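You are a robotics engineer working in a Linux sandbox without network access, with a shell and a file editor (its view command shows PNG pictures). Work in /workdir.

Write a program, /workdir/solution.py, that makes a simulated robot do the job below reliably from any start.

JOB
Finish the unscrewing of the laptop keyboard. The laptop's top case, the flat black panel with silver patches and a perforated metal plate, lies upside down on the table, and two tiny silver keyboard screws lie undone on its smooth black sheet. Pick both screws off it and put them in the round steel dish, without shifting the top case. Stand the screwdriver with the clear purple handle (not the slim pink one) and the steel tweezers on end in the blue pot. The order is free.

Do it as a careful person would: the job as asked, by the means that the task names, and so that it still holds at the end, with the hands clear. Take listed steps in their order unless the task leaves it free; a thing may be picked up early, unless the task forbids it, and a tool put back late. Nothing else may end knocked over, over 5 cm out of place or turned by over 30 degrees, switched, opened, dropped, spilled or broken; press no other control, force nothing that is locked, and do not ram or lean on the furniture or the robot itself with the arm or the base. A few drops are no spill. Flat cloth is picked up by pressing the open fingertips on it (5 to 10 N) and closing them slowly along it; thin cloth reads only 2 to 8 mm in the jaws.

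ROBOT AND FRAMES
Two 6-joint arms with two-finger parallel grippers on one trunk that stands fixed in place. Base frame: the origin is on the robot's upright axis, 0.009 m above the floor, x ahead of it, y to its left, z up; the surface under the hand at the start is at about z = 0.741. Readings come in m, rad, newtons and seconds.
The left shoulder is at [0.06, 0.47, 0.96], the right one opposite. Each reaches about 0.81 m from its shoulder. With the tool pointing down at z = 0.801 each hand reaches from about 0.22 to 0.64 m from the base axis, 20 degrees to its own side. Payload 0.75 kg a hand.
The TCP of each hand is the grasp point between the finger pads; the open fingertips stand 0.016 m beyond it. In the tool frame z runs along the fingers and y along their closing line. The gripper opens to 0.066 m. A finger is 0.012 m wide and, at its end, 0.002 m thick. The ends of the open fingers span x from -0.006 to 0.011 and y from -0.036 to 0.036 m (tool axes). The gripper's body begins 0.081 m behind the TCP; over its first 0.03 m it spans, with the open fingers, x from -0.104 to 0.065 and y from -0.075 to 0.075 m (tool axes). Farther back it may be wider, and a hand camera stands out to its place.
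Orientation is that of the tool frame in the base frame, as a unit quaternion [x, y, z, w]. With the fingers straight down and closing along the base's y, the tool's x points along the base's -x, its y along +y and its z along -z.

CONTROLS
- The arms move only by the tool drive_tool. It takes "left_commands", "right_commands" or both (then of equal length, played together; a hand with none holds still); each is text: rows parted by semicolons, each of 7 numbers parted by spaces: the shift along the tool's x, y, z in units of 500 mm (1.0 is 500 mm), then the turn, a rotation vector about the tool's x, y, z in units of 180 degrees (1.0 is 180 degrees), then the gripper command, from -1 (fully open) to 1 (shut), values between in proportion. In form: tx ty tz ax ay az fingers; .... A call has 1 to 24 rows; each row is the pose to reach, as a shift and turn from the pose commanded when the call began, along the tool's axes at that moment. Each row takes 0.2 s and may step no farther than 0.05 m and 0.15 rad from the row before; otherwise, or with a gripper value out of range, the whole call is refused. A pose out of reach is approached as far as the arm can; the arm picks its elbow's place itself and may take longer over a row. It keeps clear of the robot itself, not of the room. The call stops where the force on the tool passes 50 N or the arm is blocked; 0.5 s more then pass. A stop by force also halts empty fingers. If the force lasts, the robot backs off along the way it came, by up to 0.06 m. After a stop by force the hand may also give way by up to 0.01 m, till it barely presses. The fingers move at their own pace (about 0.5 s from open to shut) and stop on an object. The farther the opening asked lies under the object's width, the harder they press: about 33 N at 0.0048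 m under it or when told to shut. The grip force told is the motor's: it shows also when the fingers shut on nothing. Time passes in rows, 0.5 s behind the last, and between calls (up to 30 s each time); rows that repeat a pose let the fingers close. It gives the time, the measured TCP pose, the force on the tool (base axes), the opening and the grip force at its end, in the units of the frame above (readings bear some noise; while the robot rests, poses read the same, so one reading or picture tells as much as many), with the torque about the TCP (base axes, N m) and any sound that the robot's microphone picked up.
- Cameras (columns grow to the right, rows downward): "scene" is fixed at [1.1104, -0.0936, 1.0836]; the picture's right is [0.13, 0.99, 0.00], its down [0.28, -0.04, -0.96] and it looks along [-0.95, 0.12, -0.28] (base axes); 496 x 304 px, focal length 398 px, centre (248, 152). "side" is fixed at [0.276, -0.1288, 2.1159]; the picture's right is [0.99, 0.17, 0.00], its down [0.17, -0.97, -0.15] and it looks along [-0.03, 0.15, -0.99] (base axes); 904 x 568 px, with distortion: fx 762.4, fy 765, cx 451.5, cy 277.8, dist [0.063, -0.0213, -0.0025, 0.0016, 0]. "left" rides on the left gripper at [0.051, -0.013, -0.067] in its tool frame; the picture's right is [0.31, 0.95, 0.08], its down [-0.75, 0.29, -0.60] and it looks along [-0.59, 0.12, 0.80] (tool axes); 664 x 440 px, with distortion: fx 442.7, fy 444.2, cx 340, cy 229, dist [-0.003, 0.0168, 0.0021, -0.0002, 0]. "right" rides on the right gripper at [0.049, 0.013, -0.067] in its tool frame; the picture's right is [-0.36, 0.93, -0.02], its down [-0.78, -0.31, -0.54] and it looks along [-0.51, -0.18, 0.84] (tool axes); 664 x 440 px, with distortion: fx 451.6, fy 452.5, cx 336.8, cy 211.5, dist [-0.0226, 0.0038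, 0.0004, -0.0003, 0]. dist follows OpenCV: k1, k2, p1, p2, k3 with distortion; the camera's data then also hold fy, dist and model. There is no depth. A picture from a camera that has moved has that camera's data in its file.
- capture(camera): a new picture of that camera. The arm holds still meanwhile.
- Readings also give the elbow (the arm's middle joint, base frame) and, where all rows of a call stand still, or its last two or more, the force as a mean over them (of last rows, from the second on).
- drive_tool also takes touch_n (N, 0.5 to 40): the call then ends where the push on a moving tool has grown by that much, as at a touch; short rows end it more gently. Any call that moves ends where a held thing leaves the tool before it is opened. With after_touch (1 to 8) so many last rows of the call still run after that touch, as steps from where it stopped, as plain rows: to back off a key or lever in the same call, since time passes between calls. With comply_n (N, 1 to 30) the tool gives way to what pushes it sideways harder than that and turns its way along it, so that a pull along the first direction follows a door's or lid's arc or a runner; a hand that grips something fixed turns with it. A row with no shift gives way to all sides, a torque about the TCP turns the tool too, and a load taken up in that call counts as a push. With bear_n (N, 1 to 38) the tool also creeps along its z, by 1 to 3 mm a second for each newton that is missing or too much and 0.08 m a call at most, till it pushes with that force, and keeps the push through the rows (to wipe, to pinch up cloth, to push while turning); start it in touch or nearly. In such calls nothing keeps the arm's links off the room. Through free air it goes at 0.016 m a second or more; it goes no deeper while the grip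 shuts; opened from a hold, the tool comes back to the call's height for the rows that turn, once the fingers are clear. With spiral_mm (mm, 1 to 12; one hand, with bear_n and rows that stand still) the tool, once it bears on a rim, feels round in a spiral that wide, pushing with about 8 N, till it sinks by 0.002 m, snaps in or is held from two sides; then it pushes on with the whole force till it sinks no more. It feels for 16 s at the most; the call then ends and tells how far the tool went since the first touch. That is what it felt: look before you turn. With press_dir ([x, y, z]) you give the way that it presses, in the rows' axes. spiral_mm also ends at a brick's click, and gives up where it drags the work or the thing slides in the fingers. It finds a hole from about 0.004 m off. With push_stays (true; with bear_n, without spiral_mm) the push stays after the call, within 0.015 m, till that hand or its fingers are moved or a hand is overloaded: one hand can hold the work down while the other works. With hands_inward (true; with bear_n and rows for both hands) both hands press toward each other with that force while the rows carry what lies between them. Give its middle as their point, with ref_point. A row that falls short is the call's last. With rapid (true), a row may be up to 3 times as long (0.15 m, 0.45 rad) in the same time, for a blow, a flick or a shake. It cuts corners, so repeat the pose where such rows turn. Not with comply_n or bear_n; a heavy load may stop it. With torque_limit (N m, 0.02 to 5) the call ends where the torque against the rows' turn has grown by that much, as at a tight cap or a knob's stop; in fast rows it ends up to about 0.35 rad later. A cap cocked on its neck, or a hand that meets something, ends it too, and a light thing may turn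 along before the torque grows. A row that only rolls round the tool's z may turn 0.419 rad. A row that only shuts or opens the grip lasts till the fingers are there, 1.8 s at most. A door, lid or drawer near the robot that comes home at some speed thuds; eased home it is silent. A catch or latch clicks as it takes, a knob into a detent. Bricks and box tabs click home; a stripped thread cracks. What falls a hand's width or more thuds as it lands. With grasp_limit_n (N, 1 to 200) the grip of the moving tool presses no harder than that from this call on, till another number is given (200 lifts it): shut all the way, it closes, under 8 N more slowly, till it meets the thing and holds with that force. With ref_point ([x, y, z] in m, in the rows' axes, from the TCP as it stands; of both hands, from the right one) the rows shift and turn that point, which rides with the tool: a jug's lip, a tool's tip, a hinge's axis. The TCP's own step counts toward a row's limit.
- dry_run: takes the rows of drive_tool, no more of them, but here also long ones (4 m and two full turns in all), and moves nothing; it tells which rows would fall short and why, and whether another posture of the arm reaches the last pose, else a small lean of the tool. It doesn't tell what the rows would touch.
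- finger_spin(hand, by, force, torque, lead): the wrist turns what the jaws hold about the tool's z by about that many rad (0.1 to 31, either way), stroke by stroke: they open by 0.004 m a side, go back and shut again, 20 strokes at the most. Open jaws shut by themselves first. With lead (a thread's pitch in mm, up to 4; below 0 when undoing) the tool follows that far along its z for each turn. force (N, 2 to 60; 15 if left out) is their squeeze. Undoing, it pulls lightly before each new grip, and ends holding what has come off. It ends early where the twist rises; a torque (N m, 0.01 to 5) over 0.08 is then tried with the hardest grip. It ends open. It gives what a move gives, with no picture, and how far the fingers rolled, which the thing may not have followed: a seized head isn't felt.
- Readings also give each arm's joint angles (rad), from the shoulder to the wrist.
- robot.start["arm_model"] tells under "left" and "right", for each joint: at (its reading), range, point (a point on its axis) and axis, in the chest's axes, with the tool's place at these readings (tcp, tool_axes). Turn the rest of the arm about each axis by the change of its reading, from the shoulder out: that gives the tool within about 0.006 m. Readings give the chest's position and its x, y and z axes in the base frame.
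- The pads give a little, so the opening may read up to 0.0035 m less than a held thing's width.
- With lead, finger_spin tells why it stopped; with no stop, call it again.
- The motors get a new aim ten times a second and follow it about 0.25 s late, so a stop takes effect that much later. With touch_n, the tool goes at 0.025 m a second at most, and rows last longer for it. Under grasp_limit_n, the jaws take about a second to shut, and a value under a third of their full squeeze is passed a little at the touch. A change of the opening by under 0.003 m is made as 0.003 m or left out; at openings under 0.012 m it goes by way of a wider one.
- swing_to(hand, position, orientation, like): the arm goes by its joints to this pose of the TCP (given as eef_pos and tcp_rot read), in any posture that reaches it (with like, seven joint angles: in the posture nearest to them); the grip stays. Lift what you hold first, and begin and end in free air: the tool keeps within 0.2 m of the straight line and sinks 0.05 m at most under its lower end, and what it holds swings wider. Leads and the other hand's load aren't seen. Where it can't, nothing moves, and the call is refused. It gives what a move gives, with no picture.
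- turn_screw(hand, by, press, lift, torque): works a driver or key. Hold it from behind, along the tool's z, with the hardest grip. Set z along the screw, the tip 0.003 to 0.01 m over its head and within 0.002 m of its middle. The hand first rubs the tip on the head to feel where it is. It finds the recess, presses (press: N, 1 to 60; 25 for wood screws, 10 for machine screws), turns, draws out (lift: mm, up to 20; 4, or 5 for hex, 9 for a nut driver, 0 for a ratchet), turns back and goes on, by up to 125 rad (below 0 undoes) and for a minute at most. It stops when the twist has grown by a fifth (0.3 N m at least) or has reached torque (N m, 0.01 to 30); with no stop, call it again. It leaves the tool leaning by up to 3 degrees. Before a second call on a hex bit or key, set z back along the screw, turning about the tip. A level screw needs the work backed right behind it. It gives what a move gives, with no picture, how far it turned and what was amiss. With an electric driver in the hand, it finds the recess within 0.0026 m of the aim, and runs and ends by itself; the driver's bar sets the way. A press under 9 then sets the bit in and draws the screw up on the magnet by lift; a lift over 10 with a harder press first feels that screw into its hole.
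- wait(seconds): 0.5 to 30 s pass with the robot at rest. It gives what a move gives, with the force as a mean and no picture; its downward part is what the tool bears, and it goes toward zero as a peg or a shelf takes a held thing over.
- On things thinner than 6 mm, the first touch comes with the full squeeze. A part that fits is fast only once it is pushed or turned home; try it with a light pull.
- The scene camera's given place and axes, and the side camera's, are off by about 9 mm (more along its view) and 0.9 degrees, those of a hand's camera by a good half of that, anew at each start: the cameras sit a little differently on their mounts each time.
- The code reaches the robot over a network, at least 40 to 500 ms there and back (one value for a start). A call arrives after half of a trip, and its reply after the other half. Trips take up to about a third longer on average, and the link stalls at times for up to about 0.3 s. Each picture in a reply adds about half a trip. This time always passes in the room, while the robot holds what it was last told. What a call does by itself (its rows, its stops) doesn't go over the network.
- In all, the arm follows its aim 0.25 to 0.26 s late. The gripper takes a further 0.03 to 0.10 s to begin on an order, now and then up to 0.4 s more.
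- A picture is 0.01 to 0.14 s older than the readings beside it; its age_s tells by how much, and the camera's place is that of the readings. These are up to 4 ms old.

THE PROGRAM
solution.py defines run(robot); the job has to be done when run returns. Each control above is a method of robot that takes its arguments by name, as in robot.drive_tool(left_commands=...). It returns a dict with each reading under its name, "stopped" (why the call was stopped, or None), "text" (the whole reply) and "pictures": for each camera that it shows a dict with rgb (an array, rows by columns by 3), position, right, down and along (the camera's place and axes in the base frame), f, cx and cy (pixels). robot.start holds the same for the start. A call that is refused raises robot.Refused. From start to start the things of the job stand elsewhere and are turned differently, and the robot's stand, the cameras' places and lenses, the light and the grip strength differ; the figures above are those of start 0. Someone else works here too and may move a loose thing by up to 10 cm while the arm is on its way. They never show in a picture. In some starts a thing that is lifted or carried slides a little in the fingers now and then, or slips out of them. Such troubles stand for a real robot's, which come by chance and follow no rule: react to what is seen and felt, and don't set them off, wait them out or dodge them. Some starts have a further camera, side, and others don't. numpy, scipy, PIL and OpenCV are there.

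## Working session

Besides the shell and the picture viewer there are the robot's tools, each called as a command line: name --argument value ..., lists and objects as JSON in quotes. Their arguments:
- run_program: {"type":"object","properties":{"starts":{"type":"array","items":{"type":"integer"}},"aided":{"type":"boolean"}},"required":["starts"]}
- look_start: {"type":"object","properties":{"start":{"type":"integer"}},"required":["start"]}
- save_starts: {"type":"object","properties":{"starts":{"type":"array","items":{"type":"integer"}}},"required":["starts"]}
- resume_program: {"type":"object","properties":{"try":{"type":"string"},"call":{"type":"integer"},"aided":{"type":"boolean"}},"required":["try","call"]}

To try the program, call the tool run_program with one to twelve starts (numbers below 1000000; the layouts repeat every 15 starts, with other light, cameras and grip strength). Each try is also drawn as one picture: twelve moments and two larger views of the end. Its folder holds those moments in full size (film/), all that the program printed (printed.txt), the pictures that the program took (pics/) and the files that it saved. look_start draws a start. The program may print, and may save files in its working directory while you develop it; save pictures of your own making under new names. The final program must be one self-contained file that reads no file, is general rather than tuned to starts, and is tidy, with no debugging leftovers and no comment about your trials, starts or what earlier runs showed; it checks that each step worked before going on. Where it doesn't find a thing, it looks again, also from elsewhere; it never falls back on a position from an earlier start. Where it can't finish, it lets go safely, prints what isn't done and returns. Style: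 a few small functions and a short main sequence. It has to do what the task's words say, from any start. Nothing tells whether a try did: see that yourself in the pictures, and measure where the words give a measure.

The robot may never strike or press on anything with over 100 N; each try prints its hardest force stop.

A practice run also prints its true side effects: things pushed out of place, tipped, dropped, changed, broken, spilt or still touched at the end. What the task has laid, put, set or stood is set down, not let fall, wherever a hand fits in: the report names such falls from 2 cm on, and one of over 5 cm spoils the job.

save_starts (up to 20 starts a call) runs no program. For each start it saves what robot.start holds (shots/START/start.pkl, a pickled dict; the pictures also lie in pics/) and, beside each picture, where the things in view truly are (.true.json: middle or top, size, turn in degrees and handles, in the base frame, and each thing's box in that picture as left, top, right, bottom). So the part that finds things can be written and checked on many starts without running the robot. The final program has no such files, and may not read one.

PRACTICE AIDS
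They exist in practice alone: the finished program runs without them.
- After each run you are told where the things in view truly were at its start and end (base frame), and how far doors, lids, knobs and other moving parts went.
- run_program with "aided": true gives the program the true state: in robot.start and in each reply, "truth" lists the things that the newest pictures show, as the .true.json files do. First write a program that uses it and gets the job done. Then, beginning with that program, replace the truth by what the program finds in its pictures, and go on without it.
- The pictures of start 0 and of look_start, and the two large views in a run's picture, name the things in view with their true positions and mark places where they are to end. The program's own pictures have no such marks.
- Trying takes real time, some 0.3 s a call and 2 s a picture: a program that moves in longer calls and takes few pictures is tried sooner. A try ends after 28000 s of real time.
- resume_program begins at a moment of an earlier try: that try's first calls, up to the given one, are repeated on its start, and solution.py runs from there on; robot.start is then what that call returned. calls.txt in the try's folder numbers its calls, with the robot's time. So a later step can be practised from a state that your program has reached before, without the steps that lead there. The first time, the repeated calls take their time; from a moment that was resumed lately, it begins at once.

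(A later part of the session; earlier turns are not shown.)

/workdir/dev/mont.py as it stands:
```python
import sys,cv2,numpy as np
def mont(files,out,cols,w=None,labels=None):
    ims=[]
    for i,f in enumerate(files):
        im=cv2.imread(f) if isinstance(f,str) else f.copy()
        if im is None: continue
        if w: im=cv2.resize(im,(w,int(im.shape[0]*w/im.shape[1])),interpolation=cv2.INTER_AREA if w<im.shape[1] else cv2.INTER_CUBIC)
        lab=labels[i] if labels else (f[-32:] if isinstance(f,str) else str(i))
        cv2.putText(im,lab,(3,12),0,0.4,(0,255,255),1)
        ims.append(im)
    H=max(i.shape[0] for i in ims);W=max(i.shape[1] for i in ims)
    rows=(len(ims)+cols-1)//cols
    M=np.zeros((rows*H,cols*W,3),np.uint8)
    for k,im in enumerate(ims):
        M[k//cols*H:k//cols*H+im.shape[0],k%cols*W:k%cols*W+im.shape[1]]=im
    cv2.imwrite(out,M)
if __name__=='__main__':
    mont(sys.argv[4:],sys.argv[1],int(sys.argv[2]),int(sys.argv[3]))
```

```bash
cd /workdir && cat parts/d_arm.py parts/e_bench.py
```

```text
# ---------------------------------------------------------------- moving an arm

BODY = np.vstack([np.column_stack(choices([-0.104, -0.05, 0, 0.065], [-0.075, -0.025, 0.025, 0.075], [-0.081, -0.111])),
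                  np.column_stack(choices([-0.04, 0.04], [-0.04, 0.04], [-0.16, -0.23]))])
TAPER = [(0.007, 0.002, 0.016), (0.014, 0.015, -0.014), (0.022, 0.028, -0.045), (0.025, 0.032, -0.07)]
# The share of the shoulder's friction by which a touch is taken back, so that the fingers rest lightly.
EASE = 0.75
# Where the fingertips take a thing, the hand's axes in the thing's frame, and how much of it hangs below them.
Grasp = namedtuple("Grasp", "tip rotation in_hand hanging")


class Failed(Exception):
    """A step did not work."""


class Lost(Failed):
    """A thing has to be looked for all over the table."""


def flanks(opening):
    """Points on the outside of the fingers, in the tool frame."""
    return np.vstack([np.column_stack(choices([-x, x], np.array([-1, 0, 1]) * (y + opening / 2), [z])) for x, y, z in TAPER])


def friction(q):
    return np.array([0.0025, 0.0094, 0.0065, 0.002, 0.003, 0.003]) + [0, 0.0013, 0, 0.0015, 0.0008, 0] * abs(load(q))


def sag(q):
    return np.array([0, 0.002, 0.0065, 0, 0, 0]) + [0, 0.003, 0, 0.005, 0.002, 0] * load(q)


def strain(q):
    """A cost of postures that grows toward a straight elbow and the joints' ends, and rules out a straight wrist."""
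    margin = np.minimum(q - LOWEST, HIGHEST - q).min(-1)
    cost = ramp(q[..., 2], 0.8, 0.3)**2 + 0.5 * ramp(margin, 0.07, 0.02) + 0.05 * abs(q[..., [3, 5]]).sum(-1)
    return np.where((q[..., 2] > 0.3) & (abs(q[..., 4]) > 0.2) & (margin > 0.022), cost, np.inf)


class Arm:
    def __init__(self, robot, name):
        mirror = -1 if name == "left" else 1
        self.robot, self.name = robot, name
        self.signs, self.shoulder = np.array([mirror, 1, 1, mirror, 1, mirror]), np.array([0.06, -0.47 * mirror, 0.96])
        self.errors, self.bracket = np.zeros(len(SPREAD)), np.zeros(3)
        self.read(robot.start)
        self.aim, self.opening, self.last_view, self.held = self.q, OPEN, None, None

    def read(self, reply):
        self.q = np.delete(reply[f"{self.name}_joint angles"], 2) * self.signs
        self.width, self.height = reply[f"{self.name}_width"], reply[f"{self.name}_eef_pos"][2]

    def pose(self, q=None):
        return fingertips(self.shoulder, self.q if q is None else q, self.errors)

    def solve(self, tip, rotation, flip=1):
        """Joint readings that put the fingertips there, NaN where none do."""
        q = wanted = inverse(self.shoulder, tip - rotation @ TIP, rotation, flip)
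        for _ in range(3):
            q = np.nan_to_num(q)
            q = q + wanted - true_angles(q, self.errors)
        return np.where(((q > LOWEST) & (q < HIGHEST)).all(-1, keepdims=True), q, np.nan)

    def outline(self):
        """Points on the hand and on the tool that it holds, in the tool frame."""
        points = [BODY, flanks(max(self.opening, self.width))]
        if self.held:
            points.append(TIP + np.outer(self.held.hanging * np.linspace(-0.3, 1, 10), self.held.in_hand[0]))
        return np.vstack(points)

    def snap(self):
        self.last_view = View(self.robot.capture(camera=self.name)["pictures"][self.name], self)
        return self.last_view

    def moved(self, reply, aim):
        self.read(reply)
        self.aim = self.q - sag(self.q) if reply["stopped"] else aim
        if reply["stopped"]:
            raise Failed(reply["stopped"])

    def swing(self, q):
        """Go to a posture by the joints, or in rows along the same way if the robot plans no swing."""
        aim = q - sag(q)
        position, rotation = forward(self.shoulder, aim)
        try:
            self.moved(self.robot.swing_to(hand=self.name, position=position.tolist(),
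                                           orientation=Rotation.from_matrix(rotation).as_quat().tolist(),
                                           like=np.insert(q * self.signs, 2, 0).tolist()), aim)
        except self.robot.Refused:
            for aims in np.split(np.linspace(self.aim, aim, 41)[1:], 2):
                self.drive(aims)
            trace('rows', self.q, q)

    def settle(self):
        self.read(self.robot.wait(seconds=0.7))

    def drive(self, aims, **options):
        """Send joint aims as rows of tool poses."""
        origin, axes = forward(self.shoulder, self.aim)
        positions, rotations = forward(self.shoulder, np.array(aims))
        rows = np.column_stack([(positions - origin) @ axes / 0.5, Rotation.from_matrix(axes.T @ rotations).as_rotvec() / np.pi,
                                np.full(len(aims), 1 - 2 * self.opening / OPEN)])
        options[f"{self.name}_commands"] = "; ".join(" ".join(f"{value:.6f}" for value in row) for row in rows)
        self.moved(self.robot.drive_tool(**options), aims[-1])

    def grip(self, opening, force=200):
        self.opening = opening
        self.drive([self.aim] * 6, grasp_limit_n=force)

    def release(self):
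        self.grip(min(self.width + (0.016 if self.held and self.held.hanging else 0.009), OPEN))
        self.held = None

    def glide(self, tip, rotation, stride=0.008, press=0.0):
        """Move the fingertips in a straight line, with aims that make up for the joints' sag and friction."""
        start, facing = self.pose()
        share = np.linspace(0, 1, int(np.clip(np.linalg.norm(tip - start) / stride, 4, 21)))
        twist = Rotation.from_matrix(facing.T @ rotation).as_rotvec()
        path = self.solve(start + np.outer(share, tip - start), facing @ turn(twist, share), np.sign(self.q[4]))
        if np.isnan(path).any():
            raise Failed("a move is out of reach")
        aims = path - sag(path) + friction(path) * np.clip(np.gradient(path, share, axis=0) / 0.002, -1, 1)
        self.drive([*aims, aims[-1], aims[-1]] + press * self.per_metre())

    def line_up(self, tip):
        """Trim waist and wrist until the shoulder alone would bring the fingertips to the place."""
        joints = np.eye(6)[[0, 1, 4]]
        for _ in range(8):
            here = self.pose()[0]
            slopes = (self.pose(self.q + 0.001 * joints)[0] - here) / 0.001
            change = np.linalg.lstsq(slopes.T, tip - here, rcond=0.05)[0] * [1, 0, 1]
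            if np.linalg.norm(change @ slopes) < 0.001:
                break
            self.drive([self.aim + np.clip(0.7 * change, -0.03, 0.03) @ joints])
        trace('line_up', _, change @ slopes * 1000)

    def per_metre(self):
        """The turn of the shoulder that lowers the fingertips by a metre, at their present reach."""
        return SHOULDER / apart(self.pose()[0], self.shoulder)

    def hover(self, tip, rotation, height):
        self.glide(*self.pose(self.solve(tip, rotation) - height * self.per_metre()))
        self.line_up(tip)

    def lead(self):
        """How far the shoulder's aim lies below the one at which it would push neither way."""
        return (self.aim + sag(self.q) - self.q)[1]

    def touch_down(self, lowest, ease=EASE):
        """Lower the shoulder in small steps until the fingertips stop following it, then ease off."""
        heights = [self.height]
        while len(heights) < 4 or heights[-4] - heights[-1] > 0.0008 or self.lead() < friction(self.q)[1] + 0.004:
            if self.pose()[0][2] < lowest:
                raise Failed("the fingertips met nothing")
            self.drive([self.aim + 0.0035 * SHOULDER])
            heights.append(self.height)
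        trace('touch', np.diff(heights) * 1000, (self.lead() - friction(self.q)[1]) * 1000)
        if ease > 0:
            self.drive([self.aim - (self.lead() + ease * friction(self.q)[1]) * SHOULDER])
            trace('eased', (self.height - heights[-1]) * 1000)
            if self.height > heights[-1] + 0.0007:
                self.touch_down(lowest, ease - 0.4)

    def lift(self, height):
        """Rise by the shoulder alone, which drags nothing along."""
        rise = (self.lead() + friction(self.q)[1]) * SHOULDER + height * self.per_metre()
        self.drive(np.linspace(self.aim, self.aim - rise, 8)[1:])

    def set_down(self, tip, rotation):
        """From just over a place: put what is held on the surface there."""
        self.hover(tip, rotation, 0.014)
        self.touch_down(tip[2] - 0.012)
        self.check_hold()
        self.release()
        self.lift(0.06)

    def check_hold(self):
        if self.width < EMPTY:
            raise Failed("the fingers are empty")


# ---------------------------------------------------------------- the bench: what lies where, and safe ways over it

PARKED = np.array([0, -0.3, 1.6, 0, 1.7, 0])
SWEEP = [[-0.1, 1.5, 0, 2.05, 0], [0.3, 1.05, 0, 2.0, 0], [0.6, 0.5, 0, 1.85, 0], [0.3, 1.05, 0, 1.7, 0]]
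CELL = 0.003


def scene_rays(picture):
    rows, columns = np.indices(picture["rgb"].shape[:2])[..., None]
    return ((columns - picture["cx"]) * picture["right"] + (rows - picture["cy"]) * picture["down"]) / picture["f"] + picture["along"]


def bare_wood(picture):
    return wood(cv2.GaussianBlur(picture["rgb"], (0, 0), 1))


def table_points(picture):
    """Points of the table top that the fixed camera shows."""
    rays = scene_rays(picture)[::8, ::8][bare_wood(picture)[::8, ::8]]
    rays = rays[rays[:, 2] < -0.05]
    return picture["position"] + rays * (TABLE - picture["position"][2]) / rays[:, 2:]


def cheapest(cost, complaint):
    if not np.isfinite(cost).any():
        raise Failed(complaint)
    return np.nanargmin(cost)


def distances(mask):
    return cv2.distanceTransform(np.uint8(~mask), cv2.DIST_L2, 5) * CELL


class Bench:
    def __init__(self, robot):
        self.robot, self.arms = robot, [Arm(robot, "left"), Arm(robot, "right")]
        self.calibration, self.things, self.cells = Calibration(self.arms), {}, None
        self.leaning, self.tried, self.hidden = [], [], ~bare_wood(robot.start["pictures"]["scene"])

    def at(self, point, height=0.0):
        """The point at a height over the table."""
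        return point * [1, 1, 0] + Z * (self.calibration.table + height)

    def nearest_arm(self, *points):
        return min(self.arms, key=lambda arm: apart(np.array(points), arm.shoulder).max())

    def on_chart(self, chart, points):
        return map_coordinates(chart, np.moveaxis(points - self.cells[0, 0], -1, 0)[1::-1] / CELL, order=0, mode="nearest")

    def room(self, tip, rotation, outline, bulky=0.23, flat=0.025):
        """The hand's least distance from the trunk, the pot, and bulky and flat things of these heights, at each pose."""
        points = tip[..., None, :] + (outline - TIP) @ np.swapaxes(rotation, -1, -2)
        height = points[..., 2] - self.calibration.table
        gaps = [height - flat, (abs(points - [0, 0, 0.8]) - [0.18, 0.6, 0.035]).max(-1)]
        if self.things:
            pot = self.at(self.things[POT.name].centre)
            gaps += [np.maximum(apart(points, pot) - POT.half_width, height - RIM),
                     np.maximum(self.on_chart(self.to_bulky, points), height - bulky)]
            gaps += [np.linalg.norm(points - pot - reach * level(angle) - top * Z, axis=-1) - 0.012
                     for angle in self.leaning for reach, top in ((0.04, 0.115), (0.052, 0.105))]
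        return np.min(gaps, (0, -1))

    def travel(self, arm, q):
        """Swing to a posture, with the shoulder raised no more than it takes to keep clear."""
        for other in self.arms:
            if other is not arm and q is not PARKED:
                self.park(other)
        up, down = choices(*[np.arange(0, 1, 0.07)] * 2)
        corners = np.broadcast_arrays(arm.q, arm.q - np.outer(up, SHOULDER), q - np.outer(down, SHOULDER), q)
        rise, over, sink = (np.minimum(self.room(*arm.pose(np.linspace(a, b, 30)), arm.outline()), 0.035)
                            for a, b in zip(corners, corners[1:]))
        best = np.argmin(up + down + 300 * (rise[0] - rise.min(0) - over.min(0) + sink[-1] - sink.min(0)))
        for a, b in zip(corners, corners[1:]):
            for stage in np.linspace(a[best], b[best], 1 + int(np.ceil((abs(b - a)[best] * [1, 1, 1, 1, 1, 0.3]).max())))[1:]:
                arm.swing(stage)
        arm.settle()
        if abs(arm.q - q).max() > 0.3:
            raise Failed("the arm did not arrive")

    def park(self, arm):
        if abs(arm.q - PARKED).max() > 0.1:
            self.travel(arm, PARKED)

    def sweep(self, arm, offset):
        """Pictures of all the table that lies before an arm."""
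        table, views = table_points(self.robot.start["pictures"]["scene"]), []
        arm.grip(OPEN)
        for index, angle in enumerate(np.radians(np.arange(offset - 140, 81, 7)) * arm.signs[0]):
            if (apart(table, arm.shoulder + 0.5 * level(angle)) < 0.15).sum() > 1:
                self.travel(arm, np.r_[angle, SWEEP[index % len(SWEEP)]])
                views.append(arm.snap())
        if views and not arm.bracket.any():
            arm.bracket = fit_bracket(views)
        return views

    def survey(self, offset):
        """Look over the whole table, find the things and chart the free space."""
        views = [view for arm in self.arms for view in self.sweep(arm, offset)]
        self.calibration.learn(views)
        gazes = np.array([view.gaze(self.calibration.table) for view in views])
        centre, reach = (gazes.min(0) + gazes.max(0)) / 2, np.ptp(gazes[:, :2], axis=0) / 2 + 0.15
        things = {kind.name: find(kind, views, centre, reach) for kind in (CASE, DISH, POT, SCREWDRIVER, TWEEZERS)}
        trace('survey', len(views), *[(k[:3], round(f.score, 2)) for k, f in things.items()])
        self.chart(views, grid(centre, *reach, CELL), things)

    def chart(self, views, cells, things):
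        """Note how far each cell of the table lies from anything, and from anything bulky that is not part of the job."""
        layers = mosaic(views, cells, [0])
        bare = cv2.morphologyEx(np.uint8(layers[..., SURELY_WOOD] > 0.4), cv2.MORPH_CLOSE, np.ones((7, 7))) * layers[..., WOOD]
        to_anything = distances(bare < 0.6)
        table = cv2.fillConvexPoly(np.zeros(bare.shape), cv2.convexHull(cv2.findNonZero(np.uint8(to_anything > 0.02))), 1)
        unknown = table * layers[..., OTHER] > 0.7
        for kind in (CASE, DISH, POT):
            local = (cells - things[kind.name].centre) @ turn(Z, things[kind.name].angle)
            unknown &= (abs(local) - [kind.half_length, kind.half_width, 1]).max(-1) > 0.025
        self.things, self.cells, self.to_anything = things, cells, to_anything
        self.to_bulky = distances(distances(~unknown) > 0.025) - 0.025

    def look(self, arm, points, distance, unlike=()):
        """A picture of the points from as nearly above as the arm manages, and from elsewhere than the given ones."""
        model, points = arm.last_view or arm.snap(), points.reshape(-1, 3)
        uprights = np.array([Rotation.align_vectors([Z, Y], [sight, Y], [100, 1])[0].as_matrix() for sight in model.sights()])
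        tilt, heading, spin, far, sight = choices(np.arange(0, 0.9, 0.14), *[np.radians(np.arange(0, 360, 30))] * 2, [1, 1.3], range(3))
        frame = turn(Z, heading) @ turn(Y, tilt) @ turn(Z, spin) @ DOWN
        eye, rotation = points.mean(0) - distance * far[:, None] * frame[..., 2], frame @ uprights[sight]
        tip = eye + rotation @ (TIP - model.mount - arm.bracket)
        if not arm.held and arm.opening < OPEN:
            arm.grip(OPEN)
        q, pixels = arm.solve(tip, rotation), model.project_tool((points - tip[:, None]) @ rotation + TIP)
        hidden = 1 - map_coordinates(model.clear(arm.width), pixels.T[::-1], order=0).mean(0)
        cost = 15 * hidden + tilt + far + strain(q) + 0.1 * abs(q - arm.q).sum(1)
        cost[(self.room(tip, rotation, arm.outline()) < 0.04) | (apart(tip, arm.shoulder) > 0.74)] = np.inf
        for view in unlike:
            cost += 2 * ramp(np.linalg.norm(eye - view.position, axis=1), 0.45 * distance, 0)
        self.travel(arm, q[cheapest(cost, "there is no place to look from")])
        self.calibration.learn([arm.snap()])
        return arm.last_view

    def cover(self, kind, margin, step):
        """A grid of points over a thing where it was last seen."""
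        found = self.things[kind.name]
        return grid(self.at(found.centre, kind.heights[-1]), kind.half_length + margin, kind.half_width + margin, step, found.angle)

    def locate(self, arm, kind):
        """Look at a thing closely, and again from elsewhere until a picture shows nearly all of it. Returns that picture."""
        views, distance = [], 0.25
        for share in (0.97, 0.97, 0.92, 0.85):
            views.append(self.look(arm, self.cover(kind, 0.02, 0.02), distance, views))
            found = find(kind, views[-1:], self.at(self.things[kind.name].centre), 0.2)
            trace('locate', kind.name, found.centre * 1000, np.degrees(found.angle), found.score, truly(kind))
            if found.score < kind.least:
                distance = 0.35
                continue
            self.things[kind.name], distance = found, 0.25
            if views[-1].sample(self.cover(kind, 0.006, 0.004), views[-1].rgb)[1].mean() > share:
                return views[-1]
        raise Lost(f"no clear sight of the {kind.name}")

    def disturbed(self, kind):
        """Whether the fixed camera shows bare wood that the pot or the dish has hidden so far."""
        picture = self.robot.capture(camera="scene")["pictures"]["scene"]
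        bare, hidden = bare_wood(picture), self.hidden
        self.hidden = hidden & ~bare
        middle = self.at(self.things[kind.name].centre, kind.heights[-1] / 2) - picture["position"]
        rays = scene_rays(picture)
        near = np.linalg.norm(np.cross(rays, middle), axis=-1) < kind.half_width * np.linalg.norm(rays, axis=-1)
        trace('disturbed', kind.name, (near & hidden & bare).sum(), (near & hidden).sum(), near.sum(), truly(kind))
        return (near & hidden & bare).sum() > 0.12 * (near & hidden).sum()

    def approach(self, arm, tip, rotation, height):
        """Bring the fingertips to just over a place."""
        self.travel(arm, arm.solve(tip, rotation) - SHOULDER * 0.06 / apart(tip, arm.shoulder))
        arm.hover(tip, rotation, height)

    def pick(self, arm, grasp, force):
        """From just over a thing: touch down around it, close and lift."""
        arm.touch_down(grasp.tip[2] - 0.012, ease=0 if grasp.hanging else EASE)
        touch = arm, arm.q, grasp.tip[2] - self.calibration.table
        trace('at', (arm.pose()[0] - grasp.tip) @ grasp.rotation * 1000)
        arm.grip(0, force)
        trace('width', arm.width * 1000)
        arm.check_hold()
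        arm.held = grasp
        arm.lift(0.04)
        arm.check_hold()
        self.calibration.touches.append(touch)
```

```bash
cd /workdir && cat parts/f_screws.py parts/g_tools.py parts/h_main.py; cat dev/build.py dev/bn.py
```

```text
# ---------------------------------------------------------------- the screws

def reach_down(bench, arm, point, headings):
    """The most nearly upright turn of the hand that reaches a low point."""
    tilt, heading = choices(np.arange(0, 0.8, 0.05), headings)
    rotation = turn(np.cross(point - arm.shoulder, Z) / apart(point, arm.shoulder), tilt) @ turn(Z, heading) @ DOWN
    tip = point + np.outer(0.005 * tilt, Z)
    room = bench.room(tip, rotation, BODY, bulky=0)
    free = np.min([bench.on_chart(bench.to_anything, tip + side * rotation[..., 1]) for side in (-0.01, 0.01)], 0)
    cost = 3 * tilt + strain(arm.solve(tip, rotation)) + ramp(free, 0.01, 0) + np.where(room > 0.005, 2 * ramp(room, 0.03, 0), np.inf)
    best = cheapest(cost, "the place is out of reach")
    return tip[best], rotation[best]


def screws_in_dish(bench, arm, expected):
    """Count the screws in the dish, looking again from elsewhere while there seem to be too few."""
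    views = [bench.locate(arm, DISH)]
    centre = bench.at(bench.things[DISH.name].centre, DISH_FLOOR + HEAD)
    points = grid(centre, 0.05, 0.05, FINE)
    while True:
        count = max(len(specks([view], points, 0.055, apart(points, centre) < 0.036)) for view in views)
        if count >= expected or len(views) > 2:
            return count
        views.append(bench.look(arm, bench.cover(DISH, 0.02, 0.02), 0.25, views))


def screws_on_sheet(bench, arm):
    """Look at the whole top case, then closely at its black sheet from several sides."""
    views = [bench.look(arm, bench.cover(CASE, 0.02, 0.03), 0.38)]
    while True:
        case = find(CASE, views, bench.at(bench.things[CASE.name].centre), 0.12)
        trace('case', case.centre * 1000, np.degrees(case.angle), case.score, truly(CASE))
        if case.score < CASE.least:
            raise Lost("no clear sight of the top case")
        bench.things[CASE.name] = case
        points = grid(bench.at(case.centre, SHEET + HEAD), 0.15, 0.085, FINE, case.angle)
        u, v, _ = np.moveaxis(1000 * (points - case.centre) @ turn(Z, case.angle), -1, 0)
        if len(views) > 2:
            screws = specks(views[1:], points, 0.1, black_sheet(u, v) > 3)
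            if screws or len(views) > 4:
                return screws
        views.append(bench.look(arm, points[:280:70, 120:-120:120], 0.26, views))


def screws_on_table(bench, arm):
    """Search the bare wood around the way from the top case to the dish."""
    case, dish = bench.things[CASE.name], bench.things[DISH.name]
    for share, aside in zip(*choices([0.65, 0.1, 1.2], [0, -0.13, 0.13])):
        centre = bench.at(case.centre + share * (dish.centre - case.centre) + aside * level(case.angle + np.pi / 2), HEAD)
        points, views = grid(centre, 0.1, 0.08, FINE, case.angle), []
        for _ in range(2):
            views.append(bench.look(arm, points[::80, ::80], 0.26, views))
        screws = [screw for screw in specks(views, points, 0.15, strictness=4)
                  if mosaic(views, grid(screw, 0.006, 0.006, 0.001), [0])[..., SURELY_WOOD].mean() > 0.6]
        if screws:
            return screws
    raise Lost("no loose screw is to be seen")


def take_screw(bench, arm):
    """Pinch up a screw; on the top case the fingers close along its length, which does not turn it."""
    screws, turns = screws_on_sheet(bench, arm), [90, 270]
    if not screws:
        screws, turns = screws_on_table(bench, arm), range(0, 360, 15)
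    tip, rotation = reach_down(bench, arm, screws[0], bench.things[CASE.name].angle + np.radians(turns))
    arm.grip(0.016)
    bench.approach(arm, tip, rotation, 0.016)
    points = grid(screws[0] + HEAD * Z, 0.012, 0.012, FINE)
    below = specks([arm.snap()], points, 0.08, apart(points, tip) < 0.005)
    trace('hover', [(h - screws[0]) @ rotation * 1000 for h in below], truly('screw'))
    if not below:
        raise Failed("the screw is not between the fingers")
    tip = tip + (below[0] - screws[0]) / 2
    arm.line_up(tip)
    bench.pick(arm, Grasp(tip, rotation, np.eye(3), 0.0), 7)


def lay_in_dish(bench, arm, offset):
    spot = bench.at(bench.things[DISH.name].centre + offset, DISH_FLOOR)
    tip, rotation = reach_down(bench, arm, spot, np.radians(np.arange(0, 360, 15)))
    bench.approach(arm, tip, rotation, 0.035)
    arm.check_hold()
    if bench.disturbed(DISH):
        raise Failed("the dish seems to have been moved")
    arm.set_down(tip, rotation)


def move_screw(bench, count):
    """Bring the screws in the dish up to this count, each a little to one side of its middle."""
    arm = bench.nearest_arm(bench.things[CASE.name].centre, bench.things[DISH.name].centre)
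    there = screws_in_dish(bench, arm, count - 1)
    if there >= count:
        return
    take_screw(bench, arm)
    lay_in_dish(bench, arm, 0.012 * (-1)**there * level(bench.things[CASE.name].angle))
    if screws_in_dish(bench, arm, there + 1) < count:
        raise Failed("a screw is missing in the dish")
    trace('END', truly('screw'), truly(DISH))


# ---------------------------------------------------------------- the screwdriver and the tweezers

# Where each may be held, measured back from its middle; how far the hand may roll there; the cost of that hold.
HOLDS = {TWEEZERS.name: [(0.052, 0.1, 0.3), (0.042, 0.14, 0), (0.005, 0.2, 1)],
         SCREWDRIVER.name: [(0.042, 0.6, 0), (0.032, 0.6, 0.5), (0.012, 0.6, 1)]}
PULL = 0.06


def grasps(bench, arm, kind):
    """The best ways in which an arm can take a lying tool, each with its cost."""
    found = bench.things[kind.name]
    index, pitch, roll, side = choices(range(3), np.radians(np.arange(-35, 46, 5)), np.linspace(-1, 1, 13), [0, np.pi])
    hold, most_roll, cost = np.array(HOLDS[kind.name])[index].T
    in_hand = turn(X, roll * most_roll) @ turn(Y, -pitch) @ turn(Z, side) @ DOWN
    rotation = turn(Z, found.angle) @ in_hand
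    tip = bench.at(found.centre) - np.outer(hold, level(found.angle)) + np.outer(abs(in_hand[:, 2, :2]) @ [0.005, 0.014], Z)
    room = np.minimum(bench.room(tip, rotation, BODY, bulky=0), bench.room(tip, rotation, flanks(0.03), bulky=-1, flat=-1))
    cost += strain(arm.solve(tip, rotation)) + pitch**2 + 1.3 * abs(roll) + np.where(room > 0, 4 * ramp(room, 0.015, 0)**2, np.inf)
    for earlier in bench.tried:
        cost += ramp(np.linalg.norm(rotation - earlier.rotation, axis=(1, 2)) + 10 * apart(tip, earlier.tip), 0.4, 0)
    return [(cost[i], Grasp(tip[i], rotation[i], in_hand[i], kind.half_length + hold[i])) for i in np.argsort(cost)[:200]]


def insertion(bench, arm, grasp):
    """The cost, the pose and the posture high above it, of the best way to stand a held tool on the pot's floor."""
    heading, lean, flip = choices(np.radians(np.arange(0, 360, 5)), [-0.3, -0.2, 0.2, 0.3], [1, -1])
    frame = turn(Z, heading) @ turn(Y, np.pi / 2 + lean)
    up, rotation = -frame[..., 0], frame @ grasp.in_hand
    tip = bench.at(bench.things[POT.name].centre, POT_FLOOR) + grasp.hanging * up
    if bench.leaning:  # Pass by the side of the tool that leans across the pot.
        along, aside = level(bench.leaning[-1]), level(bench.leaning[-1] + np.pi / 2)
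        tip -= np.outer(np.copysign(0.013, up @ aside), aside) + np.outer(0.02 * up @ along, along)
    low, high = (arm.solve(tip + Z * rise, rotation, flip) for rise in (0, 0.12))
    room = np.min([bench.room(tip + Z * rise, rotation, np.vstack([BODY, flanks(0.022)]), bulky=0) for rise in (0, 0.025, 0.05)], 0)
    cost = (strain(low) + strain(high) + 0.5 * np.nan_to_num(abs(high - low).max(1))**2 + 0.3 - abs(lean)
            + np.where(room > 0.004, 2 * ramp(room, 0.025, 0), np.inf) + 2 * ramp(bench.room(tip, rotation, BODY), 0.02, 0))
    best = np.argmin(cost)
    return cost[best], tip[best], rotation[best], high[best]


def near_pot(bench, arm):
    return apart(bench.things[POT.name].centre, arm.shoulder) < 0.84


def best_grasp(bench, arm, kind):
    """The cost and the grasp with which an arm best takes a tool; one that cannot go on to the pot is the last resort."""
    lowest, best = 100 + apart(bench.things[kind.name].centre, arm.shoulder), None
    for cost, grasp in grasps(bench, arm, kind):
        if cost < lowest:
            cost += min(insertion(bench, arm, grasp)[0], 20) if near_pot(bench, arm) else 20
        if cost < lowest:
            lowest, best = cost, grasp
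    return lowest, best


def close_in(bench, arm, kind, tip, rotation):
    """Bring the fingertips just over a tool, and see that it still lies as the arm's last picture showed it."""
    found = bench.things[kind.name]
    before, strip = arm.last_view, grid(bench.at(tip, found.height), 0.045, 0.002, 0.001, found.angle)
    bench.approach(arm, tip, rotation, 0.018)
    (then, seen_then), (now, seen_now) = (view.sample(strip, view.materials) for view in (before, arm.snap()))
    trace('shifted', np.mean(cv2.absdiff(then, now)[..., WOOD] * (seen_then & seen_now)) / 255, (seen_then & seen_now).mean(), truly(kind))
    if np.mean(cv2.absdiff(then, now)[..., WOOD] * (seen_then & seen_now)) > 0.22 * 255:
        raise Failed("the tool has been moved")


def draw_nearer(bench, arm, kind):
    """Slide a tool that lies too far out for a grasp toward the arm, under the shut fingertips."""
    found = bench.things[kind.name]
    outward = np.arctan2(*(found.centre - arm.shoulder)[1::-1])
    pulls = -PULL * level(outward + np.radians([0, -15, 15, -30, 30, -45, 45]))
    way = bench.cover(kind, 0, 0.01).reshape(-1, 1, 1, 3) + np.multiply.outer([0.5, 1], pulls)
    pull = pulls[ramp(bench.on_chart(bench.to_anything, way), 0.012, 0).sum((0, 1)).argmin()]
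    spot = found.centre - 0.03 * np.cos(found.angle - outward) * level(found.angle)
    tip, rotation = reach_down(bench, arm, bench.at(spot, found.height), [outward, outward + np.pi])
    arm.grip(0)
    close_in(bench, arm, kind, tip, rotation)
    arm.line_up(tip + 0.004 * level(outward))
    arm.touch_down(tip[2] - 0.015, ease=0)
    trace('draw', (arm.pose()[0] - tip) * 1000, pull * 1000, rotation[2], truly(kind))
    arm.glide(arm.pose()[0] + pull, rotation, 0.003, press=0.005)
    arm.lift(0.05)
    bench.things[kind.name] = found._replace(centre=found.centre + pull)


def pass_on(bench, arm, kind):
    """Lay the held tool on a free spot from which the arm nearer to the pot can take it by its end."""
    grasp, taker = arm.held, bench.nearest_arm(bench.things[POT.name].centre)
    spots = bench.cells[::5, ::5][bench.to_anything[::5, ::5] > 0.025]
    spots = spots[(apart(spots, arm.shoulder) < 0.72) & (apart(spots, taker.shoulder) < 0.75)]
    index, angle = choices(range(len(spots)), np.radians(np.arange(0, 360, 10)))
    tip, rotation = spots[index] * [1, 1, 0] + Z * grasp.tip[2], turn(Z, angle) @ grasp.in_hand
    centre = tip + (grasp.hanging - kind.half_length) * level(angle)
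    free = np.min([bench.on_chart(bench.to_anything, centre + length * level(angle)) for length in np.linspace(-0.065, 0.065, 9)], 0)
    end, ways = centre - 0.048 * level(angle), [turn(Z, angle + np.pi) @ turn(Y, pitch) @ DOWN for pitch in (0, 0.2, 0.4)]
    taking = np.min([strain(taker.solve(end, way)) + 3 * ramp(bench.room(end, way, BODY), 0.02, 0) for way in ways], 0)
    cost = strain(arm.solve(tip, rotation)) + 2 * taking + 2 * ramp(free, 0.05, 0.015) + apart(tip, grasp.tip)
    best = cheapest(np.where((free > 0.012) & (bench.room(tip, rotation, BODY) > 0), cost, np.inf), "there is no free spot to lay it on")
    trace('pass', tip[best], np.degrees(angle[best]), free[best], taking[best], cost[best])
    bench.approach(arm, tip[best], rotation[best], 0.035)
    arm.set_down(tip[best], rotation[best])
    bench.things[kind.name] = bench.things[kind.name]._replace(centre=centre[best], angle=angle[best])


def take_tool(bench, kind):
    if bench.things[kind.name].score < 0.55 * kind.least:
        raise Lost("the tool is nowhere to be seen")
    arm = min(bench.arms, key=lambda arm: best_grasp(bench, arm, kind)[0])
    if near_pot(bench, arm):
        bench.locate(arm, POT)
    for _ in range(4):
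        bench.locate(arm, kind)
        cost, grasp = best_grasp(bench, arm, kind)
        if grasp:
            break
        draw_nearer(bench, arm, kind)
    else:
        raise Failed("the tool stays out of reach")
    trace('plan', cost, arm.name, grasp.hanging * 1000, np.degrees(np.arcsin(grasp.in_hand[:2, 2])), grasp.in_hand[0, 0])
    bench.tried.append(grasp)
    inward = (arm.shoulder - grasp.tip) / apart(arm.shoulder, grasp.tip)
    arm.grip(2 * kind.half_width * (1 + 1.2 * inward[2] * abs(inward[:2] @ grasp.rotation[:2, 1])) + 0.015)
    close_in(bench, arm, kind, grasp.tip, grasp.rotation)
    bench.pick(arm, grasp, 25)
    return arm


def lower_into_pot(bench, arm):
    """Stand the held tool on the pot's floor and let go, unless the pot is seen to have been moved."""
    cost, tip, rotation, high = insertion(bench, arm, arm.held)
    if cost == np.inf:
        raise Failed("the pot is out of reach")
    bench.travel(arm, high)
    arm.check_hold()
    for rise in (0.1, 0.06, 0):
        arm.glide(tip + rise * Z, rotation, 0.006)
        if bench.disturbed(POT):
            arm.glide(*arm.pose(high))
            raise Failed("the pot seems to have been moved")
    trace('down', rotation[2], (arm.pose()[0] - tip) * 1000, arm.width * 1000, truly(TWEEZERS), truly(SCREWDRIVER))
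    up = -rotation @ arm.held.in_hand[0]
    arm.release()
    bench.leaning.append(np.arctan2(up[1], up[0]))
    arm.glide(tip + 0.07 * Z - 0.02 * rotation[:, 2], rotation)


def stand_tool(bench, kind):
    """Stand a tool on end in the pot, laying it down for a better grasp or the other arm if need be."""
    arm = take_tool(bench, kind)
    if insertion(bench, arm, arm.held)[0] == np.inf:
        pass_on(bench, arm, kind)
        arm = take_tool(bench, kind)
    lower_into_pot(bench, arm)
    lying = find(kind, [bench.locate(arm, POT)], bench.at(bench.things[POT.name].centre), 0.2)
    trace('END', lying.score, truly(kind), truly(POT))
    if lying.score > kind.least and apart(lying.centre, bench.things[POT.name].centre) > POT.half_width:
        bench.things[kind.name] = lying
        raise Failed("the tool lies beside the pot")


# ---------------------------------------------------------------- the job

def put_back(bench, arm):
    if arm.held and arm.width > EMPTY:
        bench.approach(arm, arm.held.tip, arm.held.rotation, 0.035)
        arm.set_down(arm.held.tip, arm.held.rotation)


def get_clear(bench, arm):
    if arm.opening == 0:
        arm.release()
    if arm.pose()[0][2] < bench.calibration.table + 0.05:
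        arm.lift(0.06)


def trouble_with(name, step, *details):
    """Run a step, and return what went wrong in it."""
    try:
        step(*details)
    except Exception as trouble:
        print(f"{name}: {trouble}")
        if not isinstance(trouble, Failed): print(_tb.format_exc())  # dev
        return trouble


def attempt(bench, name, step, *details):
    """Try a step a few times, letting go safely after each failure, and tell whether it worked."""
    for _ in range(5):
        trouble = trouble_with(name, step, bench, *details)
        if not trouble:
            return True
        for arm in bench.arms:
            trouble_with("putting back", put_back, bench, arm)
            trouble_with("getting clear", get_clear, bench, arm)
        if isinstance(trouble, Lost):
            break
    return False


def run(robot):
    bench = Bench(robot)
    steps = [("first screw into the dish", move_screw, 1), ("second screw into the dish", move_screw, 2),
             ("tweezers into the pot", stand_tool, TWEEZERS), ("screwdriver into the pot", stand_tool, SCREWDRIVER)]
    for offset in (0, 14, 7):
        if steps and attempt(bench, "survey", Bench.survey, offset):
            steps = [step for step in steps if not attempt(bench, *step)]
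    for arm in bench.arms:
        attempt(bench, "hands clear", Bench.park, arm)
    print("Not done: " + ", ".join(step[0] for step in steps) if steps else "Done.")
import glob,sys,re
src=''.join(open(f).read() for f in sorted(glob.glob('/workdir/parts/*.py')))
if sys.argv[1]=='final':
    src=''.join(l for l in src.splitlines(True) if not l.lstrip().startswith('trace(') and '# dev' not in l)
    assert not re.search(r'\btrace\(|\btruly\(',src)
else:
    src+=''.join(open(f).read() for f in sys.argv[2:])+open('/workdir/dev/wrap.py').read()
compile(src,'solution.py','exec');open('/workdir/solution.py','w').write(src);print(len(src.splitlines()),'lines, longest',max(map(len,src.splitlines())))
from ds import *
import ds
def bench_of(f):
    d=pickle.load(open(f,'rb'));b=Bench(NS(start=d['start']));b.calibration.table=d['centre'][2]
    ds.mosaic=lambda *a: np.float32(d['layers'])
    b.chart(None,grid(d['centre'],*d['reach'],CELL),{k:Found(*v) for k,v in d['things'].items()});b.layers=np.float32(d['layers']);return b
```

```bash
cd /workdir/dev && ls ch | head -50 && ls -t *.py | head && cat ../runs/029_start133/printed.txt | cut -c1-220 | head -70
```

```text
021_start70.pkl
021_start80.pkl
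021_start81.pkl
021_start82.pkl
021_start83.pkl
021_start84.pkl
021_start86.pkl
021_start87.pkl
022_start100.pkl
022_start101.pkl
022_start102.pkl
022_start103.pkl
022_start104.pkl
022_start105.pkl
022_start106.pkl
022_start107.pkl
023_start108.pkl
023_start109.pkl
023_start110.pkl
023_start111.pkl
023_start112.pkl
023_start113.pkl
023_start114.pkl
023_start115.pkl
029_start124.pkl
029_start127.pkl
029_start132.pkl
029_start133.pkl
029_start134.pkl
029_start138.pkl
029_start146.pkl
029_start76.pkl
t44.py
bn.py
t43.py
t42.py
t41.py
t40.py
t39.py
t38.py
t37.py
x6.py
96/98 survey 30 ('top', 0.65) ('dis', 0.81) ('pot', 0.17) ('scr', 0.38) ('twe', 0.33)
130/101 locate dish [443.   62.6 748.6] 0.0 0.83 <445 67 762 y-79.0 t0 z[0.751, 0.774]>
130/101 specks 0.06 [] 0.01
134/104 case [ 407.8 -199.   749.4] 263.0 0.5 <413 -195 755 y-97.0 t0 z[0.751, 0.759]>
139/107 case [ 407.8 -199.   748.8] 263.0 0.49 <413 -195 755 y-97.0 t0 z[0.751, 0.759]>
143/110 case [ 407.8 -197.8  748.6] 262.5 0.47 <413 -195 755 y-97.0 t0 z[0.751, 0.759]>
143/110 specks 0.1 [0.62 0.41] 0.05
153/114 line_up 0 [-0.6  -0.03 -0.01]
153/115 specks 0.08 [0.35] 0.0
153/115 hover [array([-1.7677, -0.0194,  0.    ])] <361 -98 758.0 t0> <347 -157 758.0 t0>
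153/115 line_up 0 [ 0.28 -0.15  0.  ]
163/127 touch [-0.8 -1.1 -1.4 -1.4 -2.  -1.8 -0.1 -2.7 -2.  -0.2 -0.1 -0.1] 6.05
164/128 eased 0.3
164/128 at [-2.08  3.22 -2.68]
166/129 width 3.8
175/135 line_up 0 [-0.4  -0.23 -0.15]
175/136 disturbed dish 2 1769 2741 <445 67 762 y-79.0 t0 z[0.751, 0.774]>
178/138 line_up 1 [-0.28  0.53  0.08]
184/146 touch [-1.  -0.8 -5.7  0.1 -2.2  0.   0.  -0.2] 8.52
184/147 eased 0.4
194/153 locate dish [439.5  64.1 749.6] 0.0 0.83 <442 69 762 y-80.0 t0 z[0.751, 0.774]>
194/153 specks 0.06 [0.61] 0.02
194/153 END <361 -98 758.0 t0> <442 57 756.0 t61> <442 69 762 y-80.0 t0 z[0.751, 0.774]>
198/156 locate dish [439.5  63.6 749.7] 0.0 0.83 <442 69 762 y-80.0 t0 z[0.751, 0.774]>
198/156 specks 0.06 [0.59] 0.01
201/159 case [ 407.8 -200.1  749.8] 263.0 0.5 <413 -195 755 y-97.0 t0 z[0.751, 0.759]>
206/162 case [ 407.8 -199.   749.8] 263.0 0.49 <413 -195 755 y-97.0 t0 z[0.751, 0.759]>
210/165 case [ 407.8 -199.   749.6] 263.0 0.48 <413 -195 755 y-97.0 t0 z[0.751, 0.759]>
210/165 specks 0.1 [0.41] 0.02
221/169 line_up 0 [ 0.03 -0.19 -0.  ]
221/170 specks 0.08 [0.33] 0.0
221/170 hover [array([-1.5193, -0.0653,  0.    ])] <361 -98 758.0 t0>
221/170 line_up 0 [ 0.78 -0.31  0.01]
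230/182 touch [-1.6 -2.3 -1.4 -1.2 -3.4 -0.9 -2.6 -0.3 -2.   0.  -0.1 -0.1] 8.48
231/183 eased 0.2
231/183 at [ 0.16  2.08 -1.54]
234/184 width 3.8
244/192 line_up 3 [0.74 0.3  0.31]
244/193 disturbed dish 34 1766 2728 <442 69 762 y-80.0 t0 z[0.751, 0.774]>
246/194 line_up 0 [0.65 0.17 0.22]
251/201 touch [-4.2 -1.7 -2.2 -3.4 -0.1 -0.2  0. ] 11.84
252/202 eased 0.3
262/208 locate dish [435.5  66.1 750.1] 0.0 0.83 <438 71 762 y-80.0 t0 z[0.751, 0.774]>
262/208 specks 0.06 [0.9  0.54] 0.01
262/208 END <441 79 756.0 t59> <440 58 756.0 t61> <438 71 762 y-80.0 t0 z[0.751, 0.774]>
266/211 locate tweezers [ 594.5 -162.9  750.3] 99.5 0.69 <599 -158 751 y100.0 t0 z[0.751, 0.752]>
266/211 plan 20.2 right 104.5 [15.  0.] -0.97
278/216 line_up 0 [0.86 0.29 0.06]
278/217 shifted 0.55 0.92 <659 -208 751 y100.0 t0 z[0.751, 0.752]>
tweezers into the pot: the tool has been moved
285/222 locate tweezers [ 649.  -178.9  750.3] 98.5 0.31 <659 -208 751 y100.0 t0 z[0.751, 0.752]>
290/225 locate tweezers [ 654.  -214.4  750.3] 99.0 0.75 <659 -208 751 y100.0 t0 z[0.751, 0.752]>
290/225 plan 22.9 right 67.5 [ 20.   -10.76] 0.94
304/231 line_up 0 [-0.11  0.34  0.01]
304/232 shifted 0.0 1.0 <659 -208 751 y100.0 t0 z[0.751, 0.752]>
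313/243 touch [-0.8 -1.2 -5.4 -2.6 -1.4 -3.1 -0.8 -4.  -0.2 -0.1  0. ] 7.71
313/243 at [-1.45  1.25  0.04]
315/244 width 7.5
tweezers into the pot: there is no free spot to lay it on
324/251 line_up 2 [-0.56  0.32 -0.1 ]
327/254 line_up 2 [ 0.04 -0.94 -0.07]
336/265 touch [ 0.1 -3.4 -4.4 -2.  -0.7 -3.9 -1.9 -1.6  0.   0.2 -0.2] 9.44
336/266 eased 0.5
345/272 locate tweezers [ 652.  -212.9  750.3] 98.5 0.73 <657 -207 751 y99.0 t0 z[0.751, 0.752]>
345/272 plan 22.7 right 67.5 [ 20.   -10.76] -0.94
360/279 line_up 1 [-0.62  0.77 -0.06]
360/280 shifted 0.0 0.85 <657 -207 751 y99.0 t0 z[0.751, 0.752]>
368/291 touch [-0.6 -1.3 -2.9 -4.3 -2.1  0.  -3.5 -3.2  0.2  0.  -0.3] 7.81
368/291 at [ 0.93 -1.54 -0.79]
370/292 width 6.8
```

```bash
cd /workdir/dev && sed -n 70,200p ../runs/029_start133/printed.txt | cut -c1-200 | grep -v -E 'line_up|touch|eased| at ' ; cat t44.py; sed -n 1,40p ds.py
```

```text
370/292 width 6.8
tweezers into the pot: there is no free spot to lay it on
STOPPED 298 stopped in row 1 (right hand): the held thing left the tool; the commanded pose is now the measured one
putting back: stopped in row 1 (right hand): the held thing left the tool; the commanded pose is now the measured one
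388/304 locate tweezers [ 694.5 -183.4  750.2] 106.0 0.71 <701 -175 755 y105.0 t90 z[0.751, 0.759]>
399/309 shifted 0.23 1.0 <701 -175 755 y105.0 t90 z[0.751, 0.759]>
tweezers into the pot: the tool has been moved
409/315 locate tweezers [ 694.5 -183.4  750.2] 106.0 0.84 <701 -175 755 y105.0 t90 z[0.751, 0.759]>
420/320 shifted 0.11 1.0 <701 -175 755 y105.0 t90 z[0.751, 0.759]>
433/336 draw [3.09 4.53 0.64] [-54.7 -24.7  -0. ] [-0.52 -0.   -0.85] <701 -174 755 y105.0 t91 z[0.751, 0.759]>
447/343 locate tweezers [ 692.8 -181.6  750. ] 106.5 0.54 <698 -175 756 y107.0 t177 z[0.752, 0.76]>
453/346 locate tweezers [ 692.8 -181.6  750. ] 106.5 0.53 <698 -175 756 y107.0 t177 z[0.752, 0.76]>
464/351 shifted 0.12 1.0 <698 -175 756 y107.0 t177 z[0.752, 0.76]>
477/367 draw [ 3.66  3.3  -0.61] [-54.6 -24.9  -0. ] [-0.52 -0.   -0.85] <698 -175 753 y107.0 t179 z[0.752, 0.753]>
490/374 locate tweezers [ 641.2 -206.   749.9] 106.0 0.78 <646 -200 756 y107.0 t177 z[0.752, 0.76]>
490/374 plan 22.6 right 67.5 [ 10.   -11.28] 0.98
501/380 shifted 0.0 1.0 <646 -200 756 y107.0 t177 z[0.752, 0.76]>
514/394 width 7.6
tweezers into the pot: there is no free spot to lay it on
570/449 locate pot [618.5 162.6 749.9] 0.0 0.84 <620 166 793 y119.0 t0 z[0.751, 0.836]>
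573/452 locate screwdriver [461.7 198.9 749.9] 128.0 0.42 <461 203 756 y129.0 t2 z[0.747, 0.765]>
573/452 plan 0.79 left 109.5 [-5.  0.] 1.0
584/457 shifted 0.06 0.69 <461 203 756 y129.0 t2 z[0.747, 0.765]>
596/471 width 9.6
606/479 disturbed pot 0 2076 2076 <620 166 793 y119.0 t0 z[0.751, 0.836]>
608/481 disturbed pot 0 2076 2076 <620 166 793 y119.0 t0 z[0.751, 0.836]>
611/483 disturbed pot 0 2076 2076 <621 166 793 y119.0 t0 z[0.751, 0.836]>
611/483 down [-0.98  0.   -0.21] [ 1.4  -1.24  6.45] 9.6 <649 -201 756 y105.0 t177 z[0.752, 0.76]> <637 158 821 y148.0 t77 z[0.753, 0.888]>
624/492 locate pot [618.5 160.6 749.9] 0.0 0.71 <621 166 793 y119.0 t0 z[0.751, 0.836]>
624/492 END 0.05 <627 161 808 y145.0 t52 z[0.75, 0.866]> <621 166 793 y119.0 t0 z[0.751, 0.836]>
725/588 survey 30 ('top', 0.63) ('dis', 0.79) ('pot', 0.16) ('scr', 0.04) ('twe', 0.3)
757/591 locate tweezers [ 644.3 -207.   749.6] 105.0 0.76 <649 -201 756 y105.0 t177 z[0.752, 0.76]>
757/591 plan 22.9 right 67.5 [ 10.   -11.28] -0.98
771/598 shifted 0.0 0.87 <649 -201 756 y105.0 t177 z[0.752, 0.76]>
782/610 width 7.1
784/611 pass [ 0.43 -0.02  0.75] 0.0 0.02 0.11 3.09
828/651 locate pot [618.8 161.  749.6] 0.0 0.8 <621 166 793 y119.0 t0 z[0.751, 0.836]>
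832/654 locate tweezers [434.8 -16.5 749.6] 1.5 0.82 <438 -13 756 y2.0 t177 z[0.752, 0.76]>
832/654 plan 0.75 left 114.5 [25.  0.] 0.91
848/661 shifted 0.0 0.63 <438 -13 756 y2.0 t177 z[0.752, 0.76]>
860/674 width 7.6
REFUSED swing_to it found no way there; nothing moved
874/679 rows [-0.51  0.26  1.82 -0.04 -0.39 -0.  ] [-0.51  0.24  1.83 -0.05 -0.4  -0.  ]
878/683 disturbed pot 0 2056 2063 <621 166 793 y119.0 t0 z[0.751, 0.836]>
880/685 disturbed pot 0 2056 2063 <621 166 793 y119.0 t0 z[0.751, 0.836]>
883/687 disturbed pot 0 2056 2063 <622 165 793 y120.0 t0 z[0.751, 0.836]>
883/687 down [-0.97  0.   -0.23] [ 0.59 -1.06  4.63] 7.6 <605 159 817 y-30.0 t80 z[0.755, 0.878]> <628 161 808 y146.0 t52 z[0.75, 0.866]>
896/695 locate pot [619.8 160.  749.6] 0.0 0.68 <622 165 793 y120.0 t0 z[0.751, 0.836]>
896/695 END 0.03 <614 164 804 y-43.0 t92 z[0.753, 0.856]> <622 165 793 y120.0 t0 z[0.751, 0.836]>
Done.
903/697 real time 936.2 cpu 155.7
 
 
 
 
 
 
 
 
 
 
 
 
 
 
 
 
 
 
 
 
 
 
 
 
 
 
 
 
 
 
 
 
 
 
 
 
 
 
 
 
 
 
 
 
 
 
 
 
from bn import *
ims=[];lab=[]
for f in sorted(glob.glob('ch/*.pkl')):
    b=bench_of(f);P=grid(np.array([.5,0,0]),.7,1.45,.009)
    old=distances(b.layers[...,SURELY_WOOD]<.5);inside=(abs(P-b.cells.mean((0,1)))[...,:2]<np.ptp(b.cells,axis=(0,1))[:2]/2).all(-1)
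    ims.append(np.uint8(inside[...,None]*np.dstack([255*(b.on_chart(b.to_bulky,P)<0),200*(b.on_chart(b.to_anything,P)>.012),200*(b.on_chart(old,P)>.012)]))[::-1]);lab.append(f.split('start')[-1][:-4])
mont(ims,'/workdir/v/m.png',11,labels=lab)
import sys,glob,os,time;sys.path.insert(0,'/workdir/dev')
import pickle,logs
from mont import mont
from types import SimpleNamespace as NS
for _f in sorted(glob.glob('/workdir/parts/*.py')): exec(compile(open(_f).read(),_f,'exec'))
np.set_printoptions(precision=2,suppress=True,linewidth=190)
cv2.setNumThreads(1)
def trace(*a): pass
def truly(k): return ''
class FakeArm:
    def __init__(s,n): s.name=n;m=-1 if n=='left' else 1;s.signs=np.array([m,1,1,m,1,m]);s.shoulder=np.array([.06,-.47*m,.96]);s.errors=np.zeros(18);s.bracket=np.zeros(3)
RUNS=[f.split('/')[-1] for f in sorted(glob.glob('/workdir/runs/00[56]_*'))]
def dataset(run):
    L=logs.load(run);T,S=logs.truth(L);A={n:FakeArm(n) for n in('left','right')};V=[]
    for n,kw,r in L:
        if n=='capture' and kw['camera'] in A:
            h=kw['camera'];a=A[h];a.q=np.delete(r['last'][h+'_joint angles'],2)*a.signs;a.width=r['last'][h+'_width'];v=View(r['pictures'][h],a);v.aim=kw.get('aim') or (None if run<'007' or abs(a.q[1:]-SWEEP).max(1).min()<.07 else 'x');V+=[v]*(a.width>.06 and v.axes[2,2]<-.5).__bool__()
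    f=f'/workdir/dev/{run}_c.pkl'
    if not os.path.exists(f):
        t=time.time()
        for a in A.values():
            W=[v for v in V if v.arm is a and not v.aim]
            if W: a.bracket=fit_bracket(W)
        C=Calibration(list(A.values()));z=T['blue tool pot']['foot_top_z'][0]
        for v in V:
            if not v.aim: C.add(v)
        C.solve();z0=C.table;g0=np.array([v.gaze(z) for v in C.views])
        for v in V:
            if v.aim: C.add(v)
        C.solve();print(run,len(V),'table err sweep %.1f all %.1f'%((z0-z)*1000,(C.table-z)*1000),'shift max %.1f'%(np.linalg.norm(g0-[v.gaze(z) for v in C.views[:len(g0)]],axis=1).max()*1000),round(time.time()-t))
        pickle.dump(([(a.errors,a.bracket) for a in A.values()],[(v.position,v.axes) for v in V],C.table),open(f,'wb'))
    E,P,table=pickle.load(open(f,'rb'))
    for a,e in zip(A.values(),E): a.errors,a.bracket=e
    for v,p in zip(V,P): v.position,v.axes=p
    return V,T,S,table
if __name__=='__main__':
    for r in RUNS[int(sys.argv[1])::2]: dataset(r)
def seen(run,names=None):
    """Recorded calls of the perception functions: (name, call index, args, result), with Views rebuilt."""
    L=logs.load(run);K={k.name:k for k in (CASE,DISH,POT,SCREWDRIVER,TWEEZERS)}
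```

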